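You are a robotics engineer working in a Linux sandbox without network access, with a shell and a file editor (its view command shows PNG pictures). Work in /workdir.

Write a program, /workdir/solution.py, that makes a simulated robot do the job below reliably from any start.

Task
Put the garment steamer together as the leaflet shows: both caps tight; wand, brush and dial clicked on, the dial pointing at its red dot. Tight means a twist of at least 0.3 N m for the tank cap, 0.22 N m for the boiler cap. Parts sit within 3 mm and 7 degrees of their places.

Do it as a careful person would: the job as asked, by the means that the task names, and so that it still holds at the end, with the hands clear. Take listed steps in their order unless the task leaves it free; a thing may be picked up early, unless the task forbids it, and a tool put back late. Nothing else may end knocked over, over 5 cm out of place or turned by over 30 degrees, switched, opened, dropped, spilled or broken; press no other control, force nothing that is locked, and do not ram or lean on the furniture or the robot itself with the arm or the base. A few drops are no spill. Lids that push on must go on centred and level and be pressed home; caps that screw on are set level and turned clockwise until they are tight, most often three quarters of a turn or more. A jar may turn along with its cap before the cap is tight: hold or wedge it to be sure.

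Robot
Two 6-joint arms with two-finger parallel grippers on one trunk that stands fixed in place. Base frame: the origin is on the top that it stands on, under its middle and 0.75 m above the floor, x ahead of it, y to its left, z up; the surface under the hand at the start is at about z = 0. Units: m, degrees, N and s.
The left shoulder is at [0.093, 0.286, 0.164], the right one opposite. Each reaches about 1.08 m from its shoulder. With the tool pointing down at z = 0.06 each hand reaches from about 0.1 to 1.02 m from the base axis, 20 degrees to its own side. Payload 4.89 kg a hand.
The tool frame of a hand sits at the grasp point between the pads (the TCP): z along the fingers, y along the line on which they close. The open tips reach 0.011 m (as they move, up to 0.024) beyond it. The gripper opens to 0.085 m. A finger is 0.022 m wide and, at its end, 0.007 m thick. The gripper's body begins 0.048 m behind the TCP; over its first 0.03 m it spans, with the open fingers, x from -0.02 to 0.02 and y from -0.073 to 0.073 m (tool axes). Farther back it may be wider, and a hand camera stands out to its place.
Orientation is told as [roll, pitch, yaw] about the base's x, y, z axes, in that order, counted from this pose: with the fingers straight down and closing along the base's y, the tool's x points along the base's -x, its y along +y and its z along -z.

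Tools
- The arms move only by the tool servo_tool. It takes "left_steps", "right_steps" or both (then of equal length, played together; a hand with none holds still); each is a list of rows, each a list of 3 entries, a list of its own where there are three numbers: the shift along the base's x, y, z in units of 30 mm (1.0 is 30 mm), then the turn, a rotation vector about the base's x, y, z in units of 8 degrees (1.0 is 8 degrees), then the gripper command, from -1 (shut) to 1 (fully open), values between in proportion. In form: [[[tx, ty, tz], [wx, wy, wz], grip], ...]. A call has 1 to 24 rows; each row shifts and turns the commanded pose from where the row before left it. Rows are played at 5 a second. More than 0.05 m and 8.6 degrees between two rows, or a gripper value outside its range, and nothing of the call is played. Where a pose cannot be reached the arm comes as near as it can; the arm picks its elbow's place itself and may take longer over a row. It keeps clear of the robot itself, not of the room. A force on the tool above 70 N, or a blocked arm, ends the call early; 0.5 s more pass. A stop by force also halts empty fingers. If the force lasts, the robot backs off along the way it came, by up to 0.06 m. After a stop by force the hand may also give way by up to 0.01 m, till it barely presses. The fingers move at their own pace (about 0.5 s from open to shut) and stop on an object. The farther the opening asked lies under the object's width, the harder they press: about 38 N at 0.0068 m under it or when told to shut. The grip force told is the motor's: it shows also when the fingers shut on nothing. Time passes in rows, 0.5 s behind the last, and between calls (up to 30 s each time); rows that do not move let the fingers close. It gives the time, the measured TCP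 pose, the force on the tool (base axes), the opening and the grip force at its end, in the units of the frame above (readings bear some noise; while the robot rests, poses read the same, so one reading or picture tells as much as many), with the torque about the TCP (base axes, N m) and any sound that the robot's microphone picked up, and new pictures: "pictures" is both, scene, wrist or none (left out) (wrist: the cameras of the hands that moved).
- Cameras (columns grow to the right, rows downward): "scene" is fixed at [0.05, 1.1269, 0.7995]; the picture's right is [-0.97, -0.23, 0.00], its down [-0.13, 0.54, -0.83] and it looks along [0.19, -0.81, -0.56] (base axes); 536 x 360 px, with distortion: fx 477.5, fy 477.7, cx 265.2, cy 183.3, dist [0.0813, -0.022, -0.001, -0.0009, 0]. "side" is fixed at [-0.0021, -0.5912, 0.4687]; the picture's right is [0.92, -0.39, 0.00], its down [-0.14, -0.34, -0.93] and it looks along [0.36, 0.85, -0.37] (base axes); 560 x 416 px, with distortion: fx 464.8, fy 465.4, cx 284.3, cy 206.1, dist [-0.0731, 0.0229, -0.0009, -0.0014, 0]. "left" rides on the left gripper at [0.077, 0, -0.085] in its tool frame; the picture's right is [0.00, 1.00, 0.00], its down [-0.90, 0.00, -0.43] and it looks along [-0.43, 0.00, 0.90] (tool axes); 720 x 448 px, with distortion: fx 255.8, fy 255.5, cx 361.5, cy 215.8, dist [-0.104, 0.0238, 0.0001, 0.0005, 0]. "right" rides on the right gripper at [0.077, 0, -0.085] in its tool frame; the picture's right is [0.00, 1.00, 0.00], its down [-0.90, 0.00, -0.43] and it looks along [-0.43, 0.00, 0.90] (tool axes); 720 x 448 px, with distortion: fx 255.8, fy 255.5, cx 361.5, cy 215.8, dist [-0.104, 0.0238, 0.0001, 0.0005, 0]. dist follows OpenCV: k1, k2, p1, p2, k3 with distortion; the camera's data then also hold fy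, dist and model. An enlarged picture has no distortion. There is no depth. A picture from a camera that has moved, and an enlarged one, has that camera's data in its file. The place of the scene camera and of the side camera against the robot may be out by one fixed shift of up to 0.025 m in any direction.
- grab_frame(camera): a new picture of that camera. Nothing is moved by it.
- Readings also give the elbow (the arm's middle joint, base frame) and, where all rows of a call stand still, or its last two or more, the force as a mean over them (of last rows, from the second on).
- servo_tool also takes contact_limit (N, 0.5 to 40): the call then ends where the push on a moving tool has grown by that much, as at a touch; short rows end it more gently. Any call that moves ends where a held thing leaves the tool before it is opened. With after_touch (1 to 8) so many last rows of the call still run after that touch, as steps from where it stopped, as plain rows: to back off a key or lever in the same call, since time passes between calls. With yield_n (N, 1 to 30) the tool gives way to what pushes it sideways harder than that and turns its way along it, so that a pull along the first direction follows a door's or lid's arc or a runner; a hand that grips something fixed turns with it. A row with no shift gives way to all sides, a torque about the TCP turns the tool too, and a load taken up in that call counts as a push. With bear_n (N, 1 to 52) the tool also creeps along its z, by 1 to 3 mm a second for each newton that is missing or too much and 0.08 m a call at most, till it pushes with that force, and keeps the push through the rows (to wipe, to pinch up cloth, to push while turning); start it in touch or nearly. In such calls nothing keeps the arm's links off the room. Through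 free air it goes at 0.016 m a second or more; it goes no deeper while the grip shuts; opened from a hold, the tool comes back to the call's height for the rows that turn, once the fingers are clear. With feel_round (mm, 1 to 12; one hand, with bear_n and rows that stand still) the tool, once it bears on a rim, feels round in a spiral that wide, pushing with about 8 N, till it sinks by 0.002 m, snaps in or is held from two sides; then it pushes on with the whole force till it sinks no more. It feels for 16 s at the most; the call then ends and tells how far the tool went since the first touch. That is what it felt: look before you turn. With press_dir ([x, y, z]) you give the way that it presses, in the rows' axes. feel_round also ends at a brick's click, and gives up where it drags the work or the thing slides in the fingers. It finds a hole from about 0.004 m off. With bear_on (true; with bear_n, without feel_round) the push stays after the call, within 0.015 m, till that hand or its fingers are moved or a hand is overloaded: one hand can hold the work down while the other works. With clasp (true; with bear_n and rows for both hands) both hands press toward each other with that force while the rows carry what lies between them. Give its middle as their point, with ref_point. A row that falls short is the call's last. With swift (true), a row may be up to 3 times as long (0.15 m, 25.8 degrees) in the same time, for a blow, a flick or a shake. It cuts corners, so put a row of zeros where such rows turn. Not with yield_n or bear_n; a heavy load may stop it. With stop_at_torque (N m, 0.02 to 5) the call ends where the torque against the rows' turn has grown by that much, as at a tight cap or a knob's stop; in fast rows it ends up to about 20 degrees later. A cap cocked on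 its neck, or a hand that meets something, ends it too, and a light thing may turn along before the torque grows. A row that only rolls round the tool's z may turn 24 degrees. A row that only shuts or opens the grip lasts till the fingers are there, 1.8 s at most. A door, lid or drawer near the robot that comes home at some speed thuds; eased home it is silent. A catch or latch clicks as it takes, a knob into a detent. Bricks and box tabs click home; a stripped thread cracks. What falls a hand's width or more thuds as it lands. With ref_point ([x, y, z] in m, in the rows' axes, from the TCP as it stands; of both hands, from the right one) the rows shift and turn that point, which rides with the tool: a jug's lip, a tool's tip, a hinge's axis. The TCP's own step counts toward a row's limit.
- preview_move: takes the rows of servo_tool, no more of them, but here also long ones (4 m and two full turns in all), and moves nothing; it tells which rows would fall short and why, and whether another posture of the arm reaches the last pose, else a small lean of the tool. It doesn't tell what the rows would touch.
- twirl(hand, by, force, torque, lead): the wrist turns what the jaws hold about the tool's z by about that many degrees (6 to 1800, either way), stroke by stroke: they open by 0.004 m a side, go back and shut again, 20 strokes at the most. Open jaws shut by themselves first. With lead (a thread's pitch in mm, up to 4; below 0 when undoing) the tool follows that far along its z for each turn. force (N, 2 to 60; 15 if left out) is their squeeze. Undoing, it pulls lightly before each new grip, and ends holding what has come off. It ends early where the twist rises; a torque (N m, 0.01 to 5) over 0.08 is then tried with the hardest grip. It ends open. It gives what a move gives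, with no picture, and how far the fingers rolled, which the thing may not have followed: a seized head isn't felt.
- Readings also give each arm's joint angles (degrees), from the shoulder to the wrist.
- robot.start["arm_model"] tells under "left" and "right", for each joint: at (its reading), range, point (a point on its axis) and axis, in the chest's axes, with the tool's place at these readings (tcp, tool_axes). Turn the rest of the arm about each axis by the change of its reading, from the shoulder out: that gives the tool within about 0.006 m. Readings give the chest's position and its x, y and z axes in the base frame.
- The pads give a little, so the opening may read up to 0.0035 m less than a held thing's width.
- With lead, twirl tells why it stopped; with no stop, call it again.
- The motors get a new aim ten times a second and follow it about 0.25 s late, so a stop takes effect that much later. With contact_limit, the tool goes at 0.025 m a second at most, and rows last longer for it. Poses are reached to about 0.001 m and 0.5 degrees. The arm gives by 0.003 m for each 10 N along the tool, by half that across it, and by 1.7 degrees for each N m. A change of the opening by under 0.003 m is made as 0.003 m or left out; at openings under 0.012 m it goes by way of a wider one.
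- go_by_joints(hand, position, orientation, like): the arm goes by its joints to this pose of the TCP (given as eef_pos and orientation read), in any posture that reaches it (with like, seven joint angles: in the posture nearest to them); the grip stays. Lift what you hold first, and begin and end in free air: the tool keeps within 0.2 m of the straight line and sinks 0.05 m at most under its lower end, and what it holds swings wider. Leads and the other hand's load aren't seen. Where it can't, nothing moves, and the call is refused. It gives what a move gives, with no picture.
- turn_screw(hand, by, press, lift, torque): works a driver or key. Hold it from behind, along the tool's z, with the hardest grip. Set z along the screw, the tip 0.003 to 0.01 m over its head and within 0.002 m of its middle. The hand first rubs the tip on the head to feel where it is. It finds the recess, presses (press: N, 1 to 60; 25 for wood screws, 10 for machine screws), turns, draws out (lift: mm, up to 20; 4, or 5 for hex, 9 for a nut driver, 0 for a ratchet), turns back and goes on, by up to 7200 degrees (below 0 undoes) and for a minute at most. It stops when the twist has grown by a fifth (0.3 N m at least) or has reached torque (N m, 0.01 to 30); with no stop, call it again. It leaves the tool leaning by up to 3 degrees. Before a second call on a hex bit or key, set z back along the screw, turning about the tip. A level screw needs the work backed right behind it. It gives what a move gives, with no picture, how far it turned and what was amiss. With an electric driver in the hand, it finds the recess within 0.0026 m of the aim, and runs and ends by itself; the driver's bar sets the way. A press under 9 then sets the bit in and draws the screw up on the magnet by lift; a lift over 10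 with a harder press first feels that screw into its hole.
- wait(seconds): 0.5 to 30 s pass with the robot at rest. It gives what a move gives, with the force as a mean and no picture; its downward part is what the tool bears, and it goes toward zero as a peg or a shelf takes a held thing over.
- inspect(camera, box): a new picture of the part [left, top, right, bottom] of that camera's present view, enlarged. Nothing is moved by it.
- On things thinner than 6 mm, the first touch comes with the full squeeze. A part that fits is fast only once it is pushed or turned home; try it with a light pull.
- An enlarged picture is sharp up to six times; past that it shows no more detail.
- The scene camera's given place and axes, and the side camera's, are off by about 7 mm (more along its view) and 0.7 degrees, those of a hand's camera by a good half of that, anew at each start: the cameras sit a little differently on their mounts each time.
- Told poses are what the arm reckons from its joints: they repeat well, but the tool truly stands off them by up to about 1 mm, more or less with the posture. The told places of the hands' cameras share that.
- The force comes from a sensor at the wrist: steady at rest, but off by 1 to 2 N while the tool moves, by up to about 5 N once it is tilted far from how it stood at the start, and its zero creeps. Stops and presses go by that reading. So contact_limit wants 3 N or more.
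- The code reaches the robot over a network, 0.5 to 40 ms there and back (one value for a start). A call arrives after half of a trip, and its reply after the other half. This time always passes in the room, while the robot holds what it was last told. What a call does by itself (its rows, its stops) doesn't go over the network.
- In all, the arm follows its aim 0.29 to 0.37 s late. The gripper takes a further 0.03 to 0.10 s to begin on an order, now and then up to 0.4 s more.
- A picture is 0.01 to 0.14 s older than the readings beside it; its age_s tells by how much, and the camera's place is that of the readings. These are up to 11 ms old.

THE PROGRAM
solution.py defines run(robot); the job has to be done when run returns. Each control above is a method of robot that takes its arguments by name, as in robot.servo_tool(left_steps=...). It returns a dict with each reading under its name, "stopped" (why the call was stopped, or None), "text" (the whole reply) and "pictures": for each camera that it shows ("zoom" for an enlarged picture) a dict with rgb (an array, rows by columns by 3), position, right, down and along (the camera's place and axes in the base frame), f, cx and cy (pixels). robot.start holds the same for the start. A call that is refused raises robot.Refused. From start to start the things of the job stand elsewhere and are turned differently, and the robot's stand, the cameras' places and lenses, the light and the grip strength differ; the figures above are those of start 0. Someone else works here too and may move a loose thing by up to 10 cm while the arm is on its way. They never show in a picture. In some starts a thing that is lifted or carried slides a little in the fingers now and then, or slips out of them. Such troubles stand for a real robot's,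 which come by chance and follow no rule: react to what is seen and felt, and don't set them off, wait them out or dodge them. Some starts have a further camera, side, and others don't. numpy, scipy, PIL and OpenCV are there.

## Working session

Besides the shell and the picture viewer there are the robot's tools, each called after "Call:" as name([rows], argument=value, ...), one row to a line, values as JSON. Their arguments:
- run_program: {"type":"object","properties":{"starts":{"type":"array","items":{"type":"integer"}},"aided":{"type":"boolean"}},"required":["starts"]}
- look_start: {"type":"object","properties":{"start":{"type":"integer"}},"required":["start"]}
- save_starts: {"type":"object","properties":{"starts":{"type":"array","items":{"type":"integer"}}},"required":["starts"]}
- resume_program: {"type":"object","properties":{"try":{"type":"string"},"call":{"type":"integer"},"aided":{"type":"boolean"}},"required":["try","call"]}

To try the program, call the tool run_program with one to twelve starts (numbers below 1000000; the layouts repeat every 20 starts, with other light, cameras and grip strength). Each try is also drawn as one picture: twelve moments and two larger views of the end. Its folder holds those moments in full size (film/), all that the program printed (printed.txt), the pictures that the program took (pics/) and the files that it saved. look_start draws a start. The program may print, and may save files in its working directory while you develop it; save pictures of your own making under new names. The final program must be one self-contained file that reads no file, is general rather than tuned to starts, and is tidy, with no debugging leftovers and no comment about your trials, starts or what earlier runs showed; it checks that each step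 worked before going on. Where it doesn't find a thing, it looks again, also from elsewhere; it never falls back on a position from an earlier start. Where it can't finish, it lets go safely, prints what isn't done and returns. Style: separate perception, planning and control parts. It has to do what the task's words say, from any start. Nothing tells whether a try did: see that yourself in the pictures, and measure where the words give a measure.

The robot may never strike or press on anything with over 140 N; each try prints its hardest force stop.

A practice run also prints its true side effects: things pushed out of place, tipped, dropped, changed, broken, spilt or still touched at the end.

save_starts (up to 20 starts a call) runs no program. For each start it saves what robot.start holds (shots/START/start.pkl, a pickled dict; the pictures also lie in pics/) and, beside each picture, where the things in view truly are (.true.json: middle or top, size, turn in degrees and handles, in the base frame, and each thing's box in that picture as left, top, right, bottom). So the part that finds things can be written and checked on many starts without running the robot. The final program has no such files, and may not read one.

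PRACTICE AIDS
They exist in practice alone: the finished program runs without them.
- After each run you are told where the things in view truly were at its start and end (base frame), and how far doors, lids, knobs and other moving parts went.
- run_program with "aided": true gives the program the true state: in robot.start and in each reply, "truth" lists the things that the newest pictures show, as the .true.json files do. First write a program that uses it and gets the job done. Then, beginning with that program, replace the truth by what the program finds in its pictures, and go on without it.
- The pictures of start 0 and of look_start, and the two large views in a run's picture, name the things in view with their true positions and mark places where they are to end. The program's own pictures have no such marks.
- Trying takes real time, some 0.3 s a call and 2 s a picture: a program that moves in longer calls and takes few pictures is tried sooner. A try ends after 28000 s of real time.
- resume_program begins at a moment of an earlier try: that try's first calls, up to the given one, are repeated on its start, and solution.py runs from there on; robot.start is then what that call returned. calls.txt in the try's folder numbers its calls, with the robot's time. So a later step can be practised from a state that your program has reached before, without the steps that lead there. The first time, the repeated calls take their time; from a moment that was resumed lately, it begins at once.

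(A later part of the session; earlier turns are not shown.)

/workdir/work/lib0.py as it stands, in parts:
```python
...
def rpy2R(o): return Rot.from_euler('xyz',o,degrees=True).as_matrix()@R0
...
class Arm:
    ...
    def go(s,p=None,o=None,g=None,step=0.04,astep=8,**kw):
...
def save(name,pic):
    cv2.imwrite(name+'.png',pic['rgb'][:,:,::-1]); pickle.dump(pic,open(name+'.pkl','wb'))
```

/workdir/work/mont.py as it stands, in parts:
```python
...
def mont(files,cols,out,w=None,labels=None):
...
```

View /workdir/work/m.png

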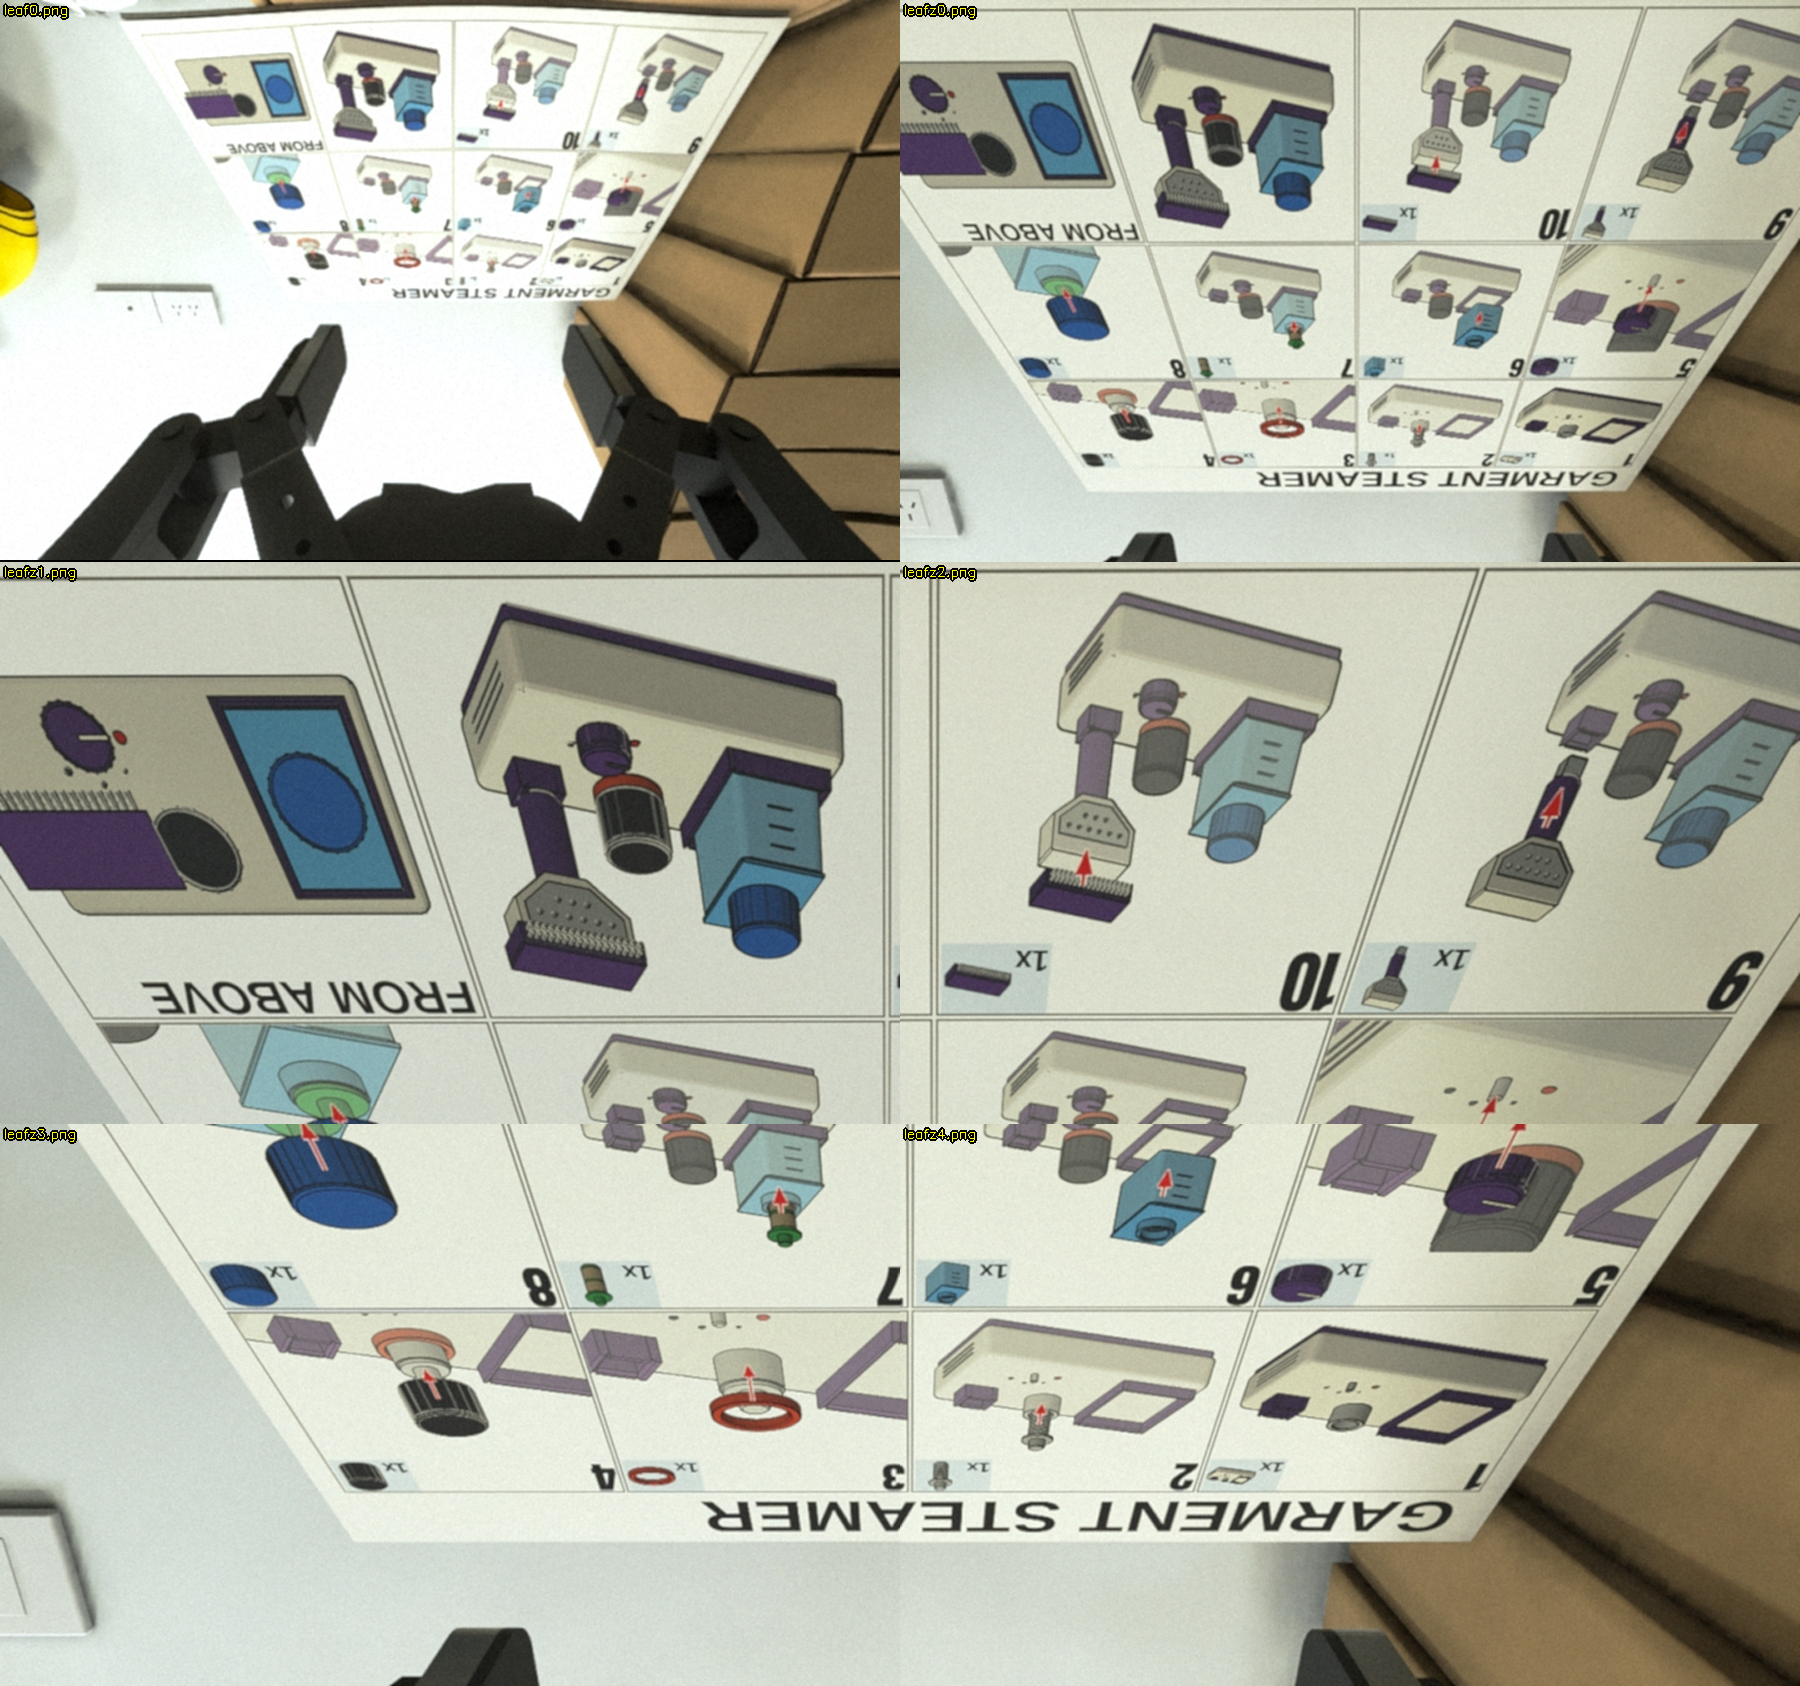

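```bash
cd /workdir; cat >> work/lib0.py <<'E'
CAMP=np.array([0.077,0,-0.085])
def project(pic,P):
    P=np.atleast_2d(P)-pic['position']
    x=P@pic['right']/(P@pic['along']);y=P@pic['down']/(P@pic['along'])
    d=pic.get('dist')
    if d is not None:
        r2=x*x+y*y;k=1+d[0]*r2+d[1]*r2*r2
        x,y=x*k+2*d[2]*x*y+d[3]*(r2+2*x*x),y*k+d[2]*(r2+2*y*y)+2*d[3]*x*y
    return np.c_[pic['f']*x+pic['cx'],pic.get('fy',pic['f'])*y+pic['cy']]
def zoom(robot,side,pic,P,half):
    uv=project(pic,P)[0]; dist=np.dot(np.array(P)-pic['position'],pic['along'])
    h=max(pic['f']*half/dist,37.5); w=h*1.6
    u=np.clip(uv[0],w,720-w);v=np.clip(uv[1],h,448-h)
    return robot.inspect(camera=side,box=[int(u-w),int(v-h),int(u+w),int(v+h)])['pictures']['zoom']
def look_from(A,P,dist,pitch,yaw):
    # camera axis through P
    R=rpy2R([0,pitch,yaw]); al=R@np.array([-0.431,0,0.902])
    c=np.array(P)-al*dist
    return A.go(c-R@CAMP,R,pictures='wrist')['pictures'][A.side]
E
cat work/lib0.py - > solution.py <<'E'
def run(robot):
    A=Arm(robot,'right'); L=Arm(robot,'left')
    print(robot.start.get('truth'))
    L.go([0.40,0.50,0.35])
    A.go([0.42,0.0,0.36],[0,-25,0])
    C=np.array([0.69,0.108,0.3]); up=np.array([0.58,0,0.815])
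    pic=look_from(A,C,0.28,-30,0)
    save('leaf0',pic)
    k=0
    for v in (0.07,-0.012,-0.095):
        for u in (0.148,0.049,-0.049,-0.148):
            save('leafz%02d'%k,zoom(robot,'right',pic,C+up*v+[0,u,0],0.047));k+=1
    B=[0.32,0.087,0.05]
    A.go([0.42,0.05,0.3],[0,0,0])
    for i,(p,y) in enumerate([(25.5,0),(0,0),(-25,70),(-25,-20)]):
        pic=look_from(A,B,0.25,p,y); save('base%d'%i,zoom(robot,'right',pic,B,0.075))
        print(A.last['text'])
    A.go([0.40,-0.05,0.3],[0,0,0])
    for n,P,h in [('wand',[0.427,-0.07,0.07],0.075),('brush',[0.359,-0.069,0.013],0.04),('bcap',[0.287,-0.051,0.02],0.03),('ring',[0.219,-0.068,0.01],0.03)]:
        for i,(p,y) in enumerate([(25.5,0),(-15,60)]):
            pic=look_from(A,P,0.30,p,y); save(n+'%d'%i,zoom(robot,'right',pic,P,h))
    A.go([0.40,-0.2,0.3],[0,0,0])
    for n,P,h in [('tank',[0.415,0.3,0.05],0.06),('filt',[0.33,0.326,0.04],0.04),('tcap',[0.285,0.28,0.02],0.03),('trap',[0.245,0.328,0.03],0.035),('dial',[0.211,0.282,0.01],0.03)]:
        for i,(p,y) in enumerate([(25.5,0),(-15,-70)]):
            pic=look_from(L,P,0.27,p,y); save(n+'%d'%i,zoom(robot,'left',pic,P,h))
E
```

```text
(no output)
```

Call:
run_program(starts=[0], aided=true)

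```text
start 0: the program ran to its end; ended at 65 s after 62 calls; force stops 0; side effects: none; picture: runs/003_start0/film.png
truly, at the start (base frame, m): steamer base middle [0.32, 0.087, 0.036], turned 159.0 degrees; limescale trap middle [0.245, 0.328, 0.032], turned -90.0 degrees; seal ring middle [0.219, -0.068, 0.008], turned -91.0 degrees; water tank middle [0.415, 0.3, 0.045], turned -90.0 degrees; filter cartridge middle [0.33, 0.326, 0.039], turned -90.0 degrees; boiler cap middle [0.287, -0.051, 0.022], turned 80.0 degrees; steam dial middle [0.211, 0.282, 0.012], turned -140.0 degrees; tank cap middle [0.285, 0.28, 0.02], turned -90.0 degrees; steam wand middle [0.427, -0.07, 0.072], turned -91.0 degrees; fabric brush middle [0.359, -0.069, 0.013], turned -91.0 degrees; front flap middle [0.57, 0.533, 0.295], turned to 0.0 degrees (shut 0.0, open 90.0); front flap middle [0.575, 0.523, 0.379], turned to 0.0 degrees (shut 0.0, open 90.0); front flap middle [0.572, 0.537, 0.211], turned to 0.0 degrees (shut 0.0, open 90.0); front flap middle [0.569, 0.506, 0.462], turned to 0.0 degrees (shut 0.0, open 90.0); front flap middle [0.578, 0.54, 0.127], turned to 0.0 degrees (shut 0.0, open 90.0); steamer leaflet middle [0.69, 0.108, 0.3], turned -90.0 degrees
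truly, at the end (base frame, m): steamer base middle [0.32, 0.087, 0.036], turned 159.0 degrees; limescale trap middle [0.245, 0.328, 0.032], turned -90.0 degrees; seal ring middle [0.219, -0.068, 0.008], turned -91.0 degrees; water tank middle [0.415, 0.3, 0.045], turned -90.0 degrees; filter cartridge middle [0.33, 0.326, 0.039], turned -90.0 degrees; boiler cap middle [0.287, -0.051, 0.022], turned 80.0 degrees; steam dial middle [0.211, 0.282, 0.012], turned -140.0 degrees; tank cap middle [0.285, 0.28, 0.02], turned -90.0 degrees; steam wand middle [0.427, -0.07, 0.072], turned -91.0 degrees; fabric brush middle [0.359, -0.069, 0.013], turned -91.0 degrees; tank tray middle [0.325, 0.3, 0.012], turned -90.0 degrees; bagged navy top middle [0.317, 0.527, 0.032], turned -88.0 degrees; bagged checked shirt middle [0.372, 0.541, 0.013], turned -89.0 degrees; bagged rainbow top middle [0.335, -0.412, 0.065], turned -93.0 degrees; bagged light blue top middle [0.279, -0.372, 0.048], turned -88.0 degrees; bagged grey top middle [0.279, -0.341, 0.033], turned -91.0 degrees
truly, parts that move: front flap turns from 0 (shut) to 90 (open) degrees: 0 at the start, 0 to 0 on the way, 0 at the end; front flap turns from 0 (shut) to 90 (open) degrees: 0 at the start, 0 to 0 on the way, 0 at the end; front flap turns from 0 (shut) to 90 (open) degrees: 0 at the start, 0 to 0 on the way, 0 at the end; front flap turns from 0 (shut) to 90 (open) degrees: 0 at the start, 0 to 0 on the way, 0 at the end; front flap turns from 0 (shut) to 90 (open) degrees: 0 at the start, 0 to 0 on the way, 0 at the end; front flap turns from 0 (shut) to 90 (open) degrees: 0 at the start, 0 to 0 on the way, 0 at the end; front flap turns from 0 (shut) to 90 (open) degrees: 0 at the start, 0 to 0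 on the way, 0 at the end; front flap turns from 0 (shut) to 90 (open) degrees: 0 at the start, 0 to 0 on the way, 0 at the end

chest axes: [[1.0, 0.0, 0.0], [0.0, 1.0, 0.0], [0.0, 0.0, 1.0]]
t: 9.8
left_eef_pos: [0.3998, 0.4997, 0.3494]
left_orientation: [0.1, -0.1, -0.2]
left_ft_force: [0.2, 0.0, -0.2]
left_wrist_torque: [0.0, 0.02, 0.0]
left_finger_gap: 0.0851
left_gripper_force: 0.0
left_joint angles: [-35.8, -23.4, 0.0, 107.9, 84.7, 90.0, -36.0]
left_elbow: [-0.073, 0.316, 0.5542]
right_eef_pos: [0.2896, 0.0866, 0.1912]
right_orientation: [0.0, 0.0, -0.2]
right_ft_force: [0.2, -0.5, 0.1]
right_wrist_torque: [0.07, 0.0, -0.02]
right_finger_gap: 0.0851
right_gripper_force: 0.1
right_joint angles: [51.7, 10.4, 0.0, 101.8, 112.3, 90.0, 51.8]
right_elbow: [0.1022, -0.355, 0.5821]
right joints allow a turn about the tool's z of: [120.0, -220.0]
chest position: [0.0, 0.0, 0.1639]
chest axes: [[1.0, 0.0, 0.0], [0.0, 1.0, 0.0], [0.0, 0.0, 1.0]]
t: 12.4
left_eef_pos: [0.3999, 0.4998, 0.3494]
left_orientation: [0.1, -0.1, -0.2]
left_ft_force: [0.4, 0.2, 0.0]
left_wrist_torque: [-0.04, 0.05, -0.01]
left_finger_gap: 0.0851
left_gripper_force: 0.1
left_joint angles: [-35.8, -23.3, 0.0, 107.9, 84.7, 90.0, -36.0]
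left_elbow: [-0.073, 0.316, 0.5542]
right_eef_pos: [0.2907, 0.0049, 0.1655]
right_orientation: [0.1, -25.2, 70.0]
right_ft_force: [0.1, -0.6, 1.0]
right_wrist_torque: [-0.01, 0.0, -0.01]
right_finger_gap: 0.0851
right_gripper_force: 0.0
right_joint angles: [38.6, -6.1, 0.0, 133.7, 149.4, 77.1, -28.9]
right_elbow: [0.0199, -0.4427, 0.5869]
right joints allow a turn about the tool's z of: [200.0, -140.0]
chest position: [0.0001, 0.0, 0.1639]
chest axes: [[1.0, 0.0, 0.0], [0.0, 1.0, 0.0], [0.0, 0.0, 1.0]]
t: 15.5
left_eef_pos: [0.3999, 0.4999, 0.3494]
left_orientation: [0.1, -0.1, -0.2]
left_ft_force: [0.2, 0.3, 0.0]
left_wrist_torque: [-0.04, 0.02, 0.0]
left_finger_gap: 0.0851
left_gripper_force: 0.1
left_joint angles: [-35.8, -23.3, 0.0, 107.9, 84.7, 90.0, -36.0]
left_elbow: [-0.073, 0.316, 0.5542]
right_eef_pos: [0.2389, 0.1165, 0.1649]
right_orientation: [0.0, -25.1, -20.1]
right_ft_force: [0.4, -0.4, 0.1]
right_wrist_torque: [0.03, 0.05, 0.02]
right_finger_gap: 0.0851
right_gripper_force: 0.1
right_joint angles: [68.4, 16.2, 0.0, 102.7, 119.6, 115.1, 88.3]
right_elbow: [0.097, -0.307, 0.5721]
right joints allow a turn about the tool's z of: [80.0, -260.0]
chest position: [0.0001, 0.0, 0.1639]
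chest axes: [[1.0, 0.0, 0.0], [0.0, 1.0, 0.0], [0.0, 0.0, 1.0]]
STOP stopped in row 7 (left hand): the arm was blocked (hand on something outside); the commanded pose is now the measured one
```

```bash
cd /workdir; cd runs/003_start0; head -c 600 printed.txt; echo; cat calls.txt | sed -n 40,50p | cut -c1-250; python3 - <<'E'
import sys; sys.path.insert(0,'../../work')
import cv2,mont
mont.mont([cv2.imread('leafz%02d.png'%k)[::-1,::-1,:][:,80:640] for k in range(12)],4,'../../work/m.png',500)
mont.mont(['base%d.png'%k for k in range(4)],2,'../../work/m2.png',900)
E
```

```text
[{'name': 'steamer base', 'centre': [0.32, 0.087, 0.036], 'size': [0.2, 0.11, 0.072], 'yaw': 159.0, 'tilt': 0, 'foot_top_z': [0.0, 0.072]}, {'name': 'limescale trap', 'centre': [0.245, 0.328, 0.032], 'size': [0.027, 0.027, 0.055], 'yaw': -90.0, 'tilt': 0, 'foot_top_z': [0.004, 0.059]}, {'name': 'seal ring', 'centre': [0.219, -0.068, 0.008], 'size': [0.042, 0.042, 0.008], 'yaw': -91.0, 'tilt': 0, 'foot_top_z': [0.004, 0.012]}, {'name': 'water tank', 'centre': [0.415, 0.3, 0.045], 'size': [0.056, 0.084, 0.082], 'yaw': -90.0, 'tilt': 0, 'foot_top_z': [0.004, 0.086]}, {'name': 'filter cartridge', 
40 36.0 s servo_tool
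41 36.0 s inspect
42 38.2 s servo_tool
43 41.4 s servo_tool
44 41.4 s inspect
45 44.0 s servo_tool
46 44.0 s inspect
47 46.6 s servo_tool
48 46.7 s inspect
49 49.3 s servo_tool
50 49.3 s inspect
```

View /workdir/work/m.png

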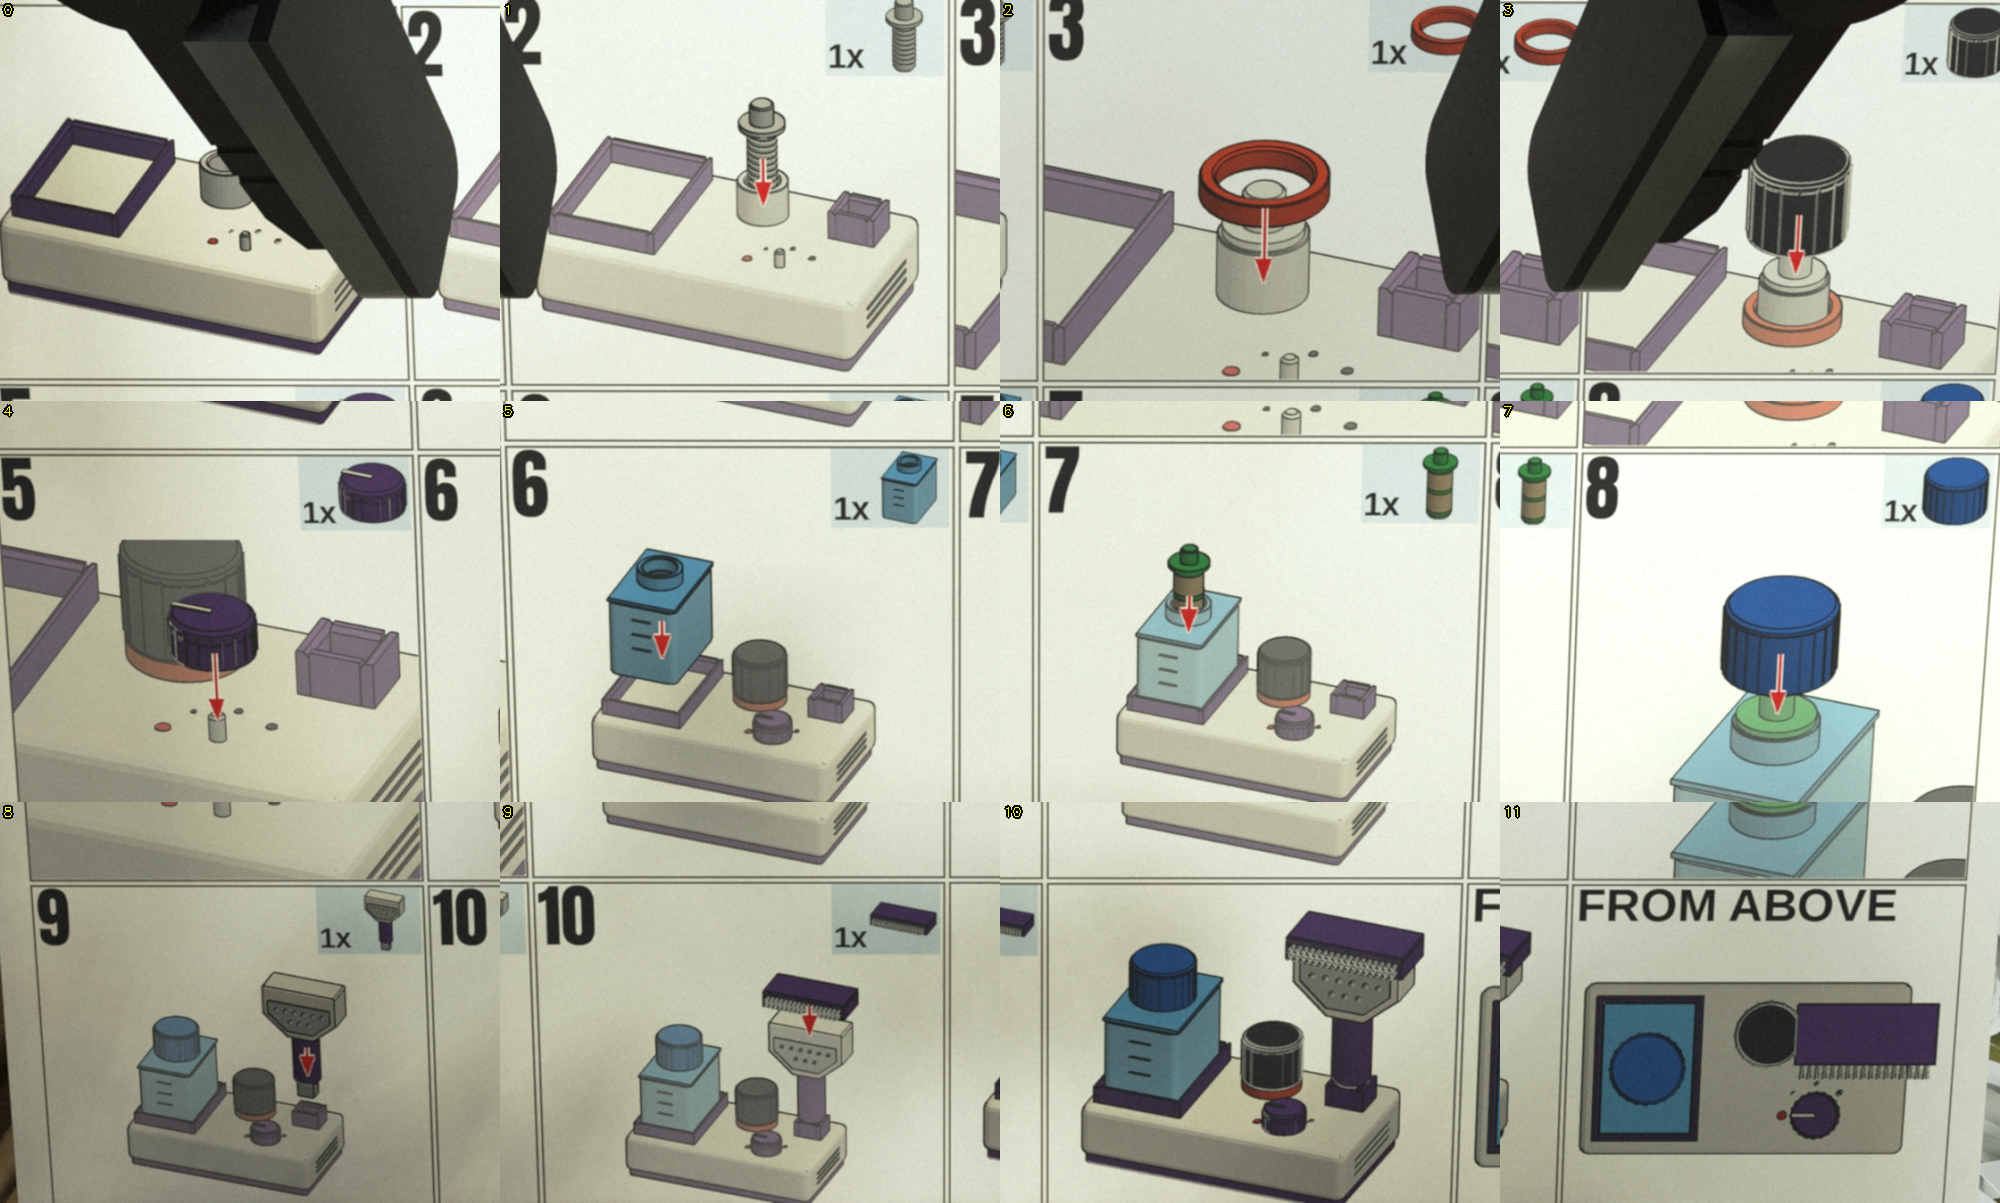

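View /workdir/work/m2.png

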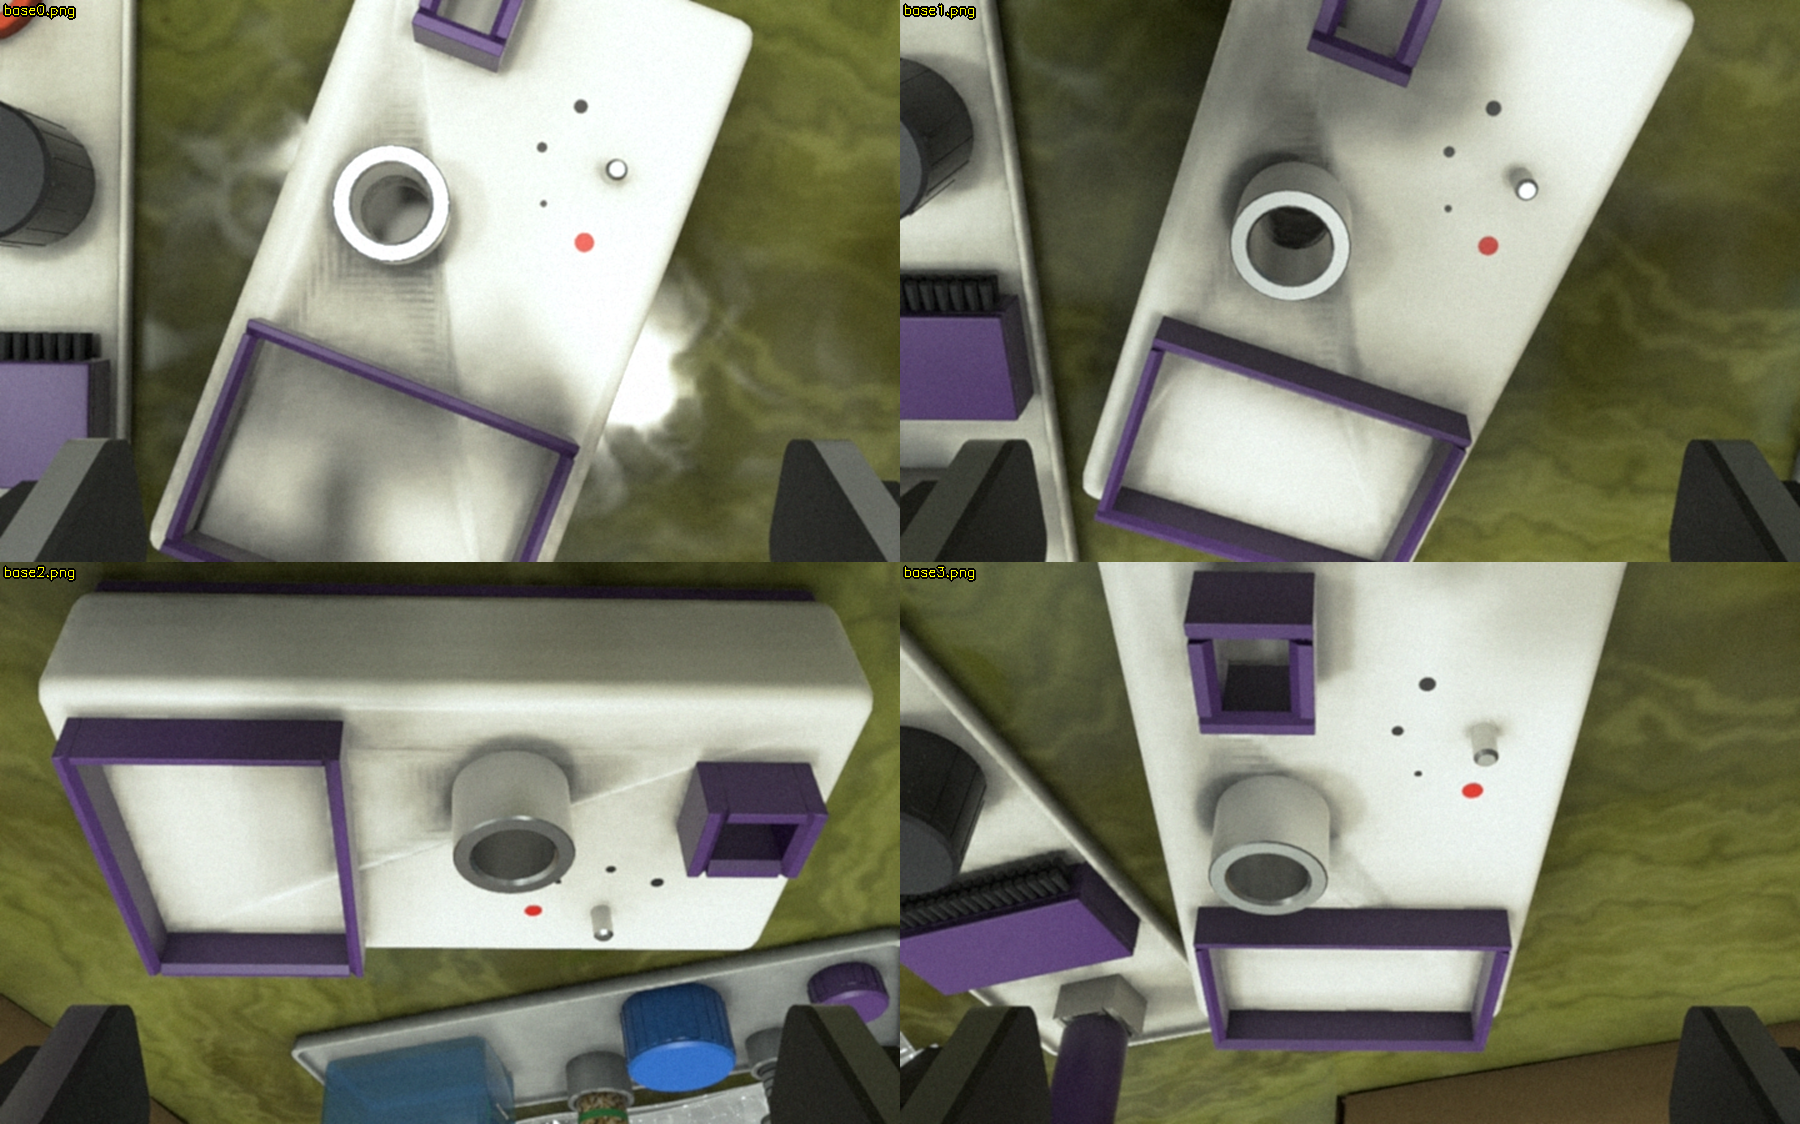

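```bash
cd /workdir; cd runs/003_start0; python3 - <<'E'
import sys; sys.path.insert(0,'../../work')
import cv2,mont
mont.mont([n+'%d.png'%k for n in ['wand','brush','bcap','ring'] for k in range(2)],3,'../../work/m.png',660)
mont.mont([n+'%d.png'%k for n in ['tank','filt','tcap','trap','dial'] for k in range(2)],3,'../../work/m2.png',660)
E
```

```text
(no output)
```

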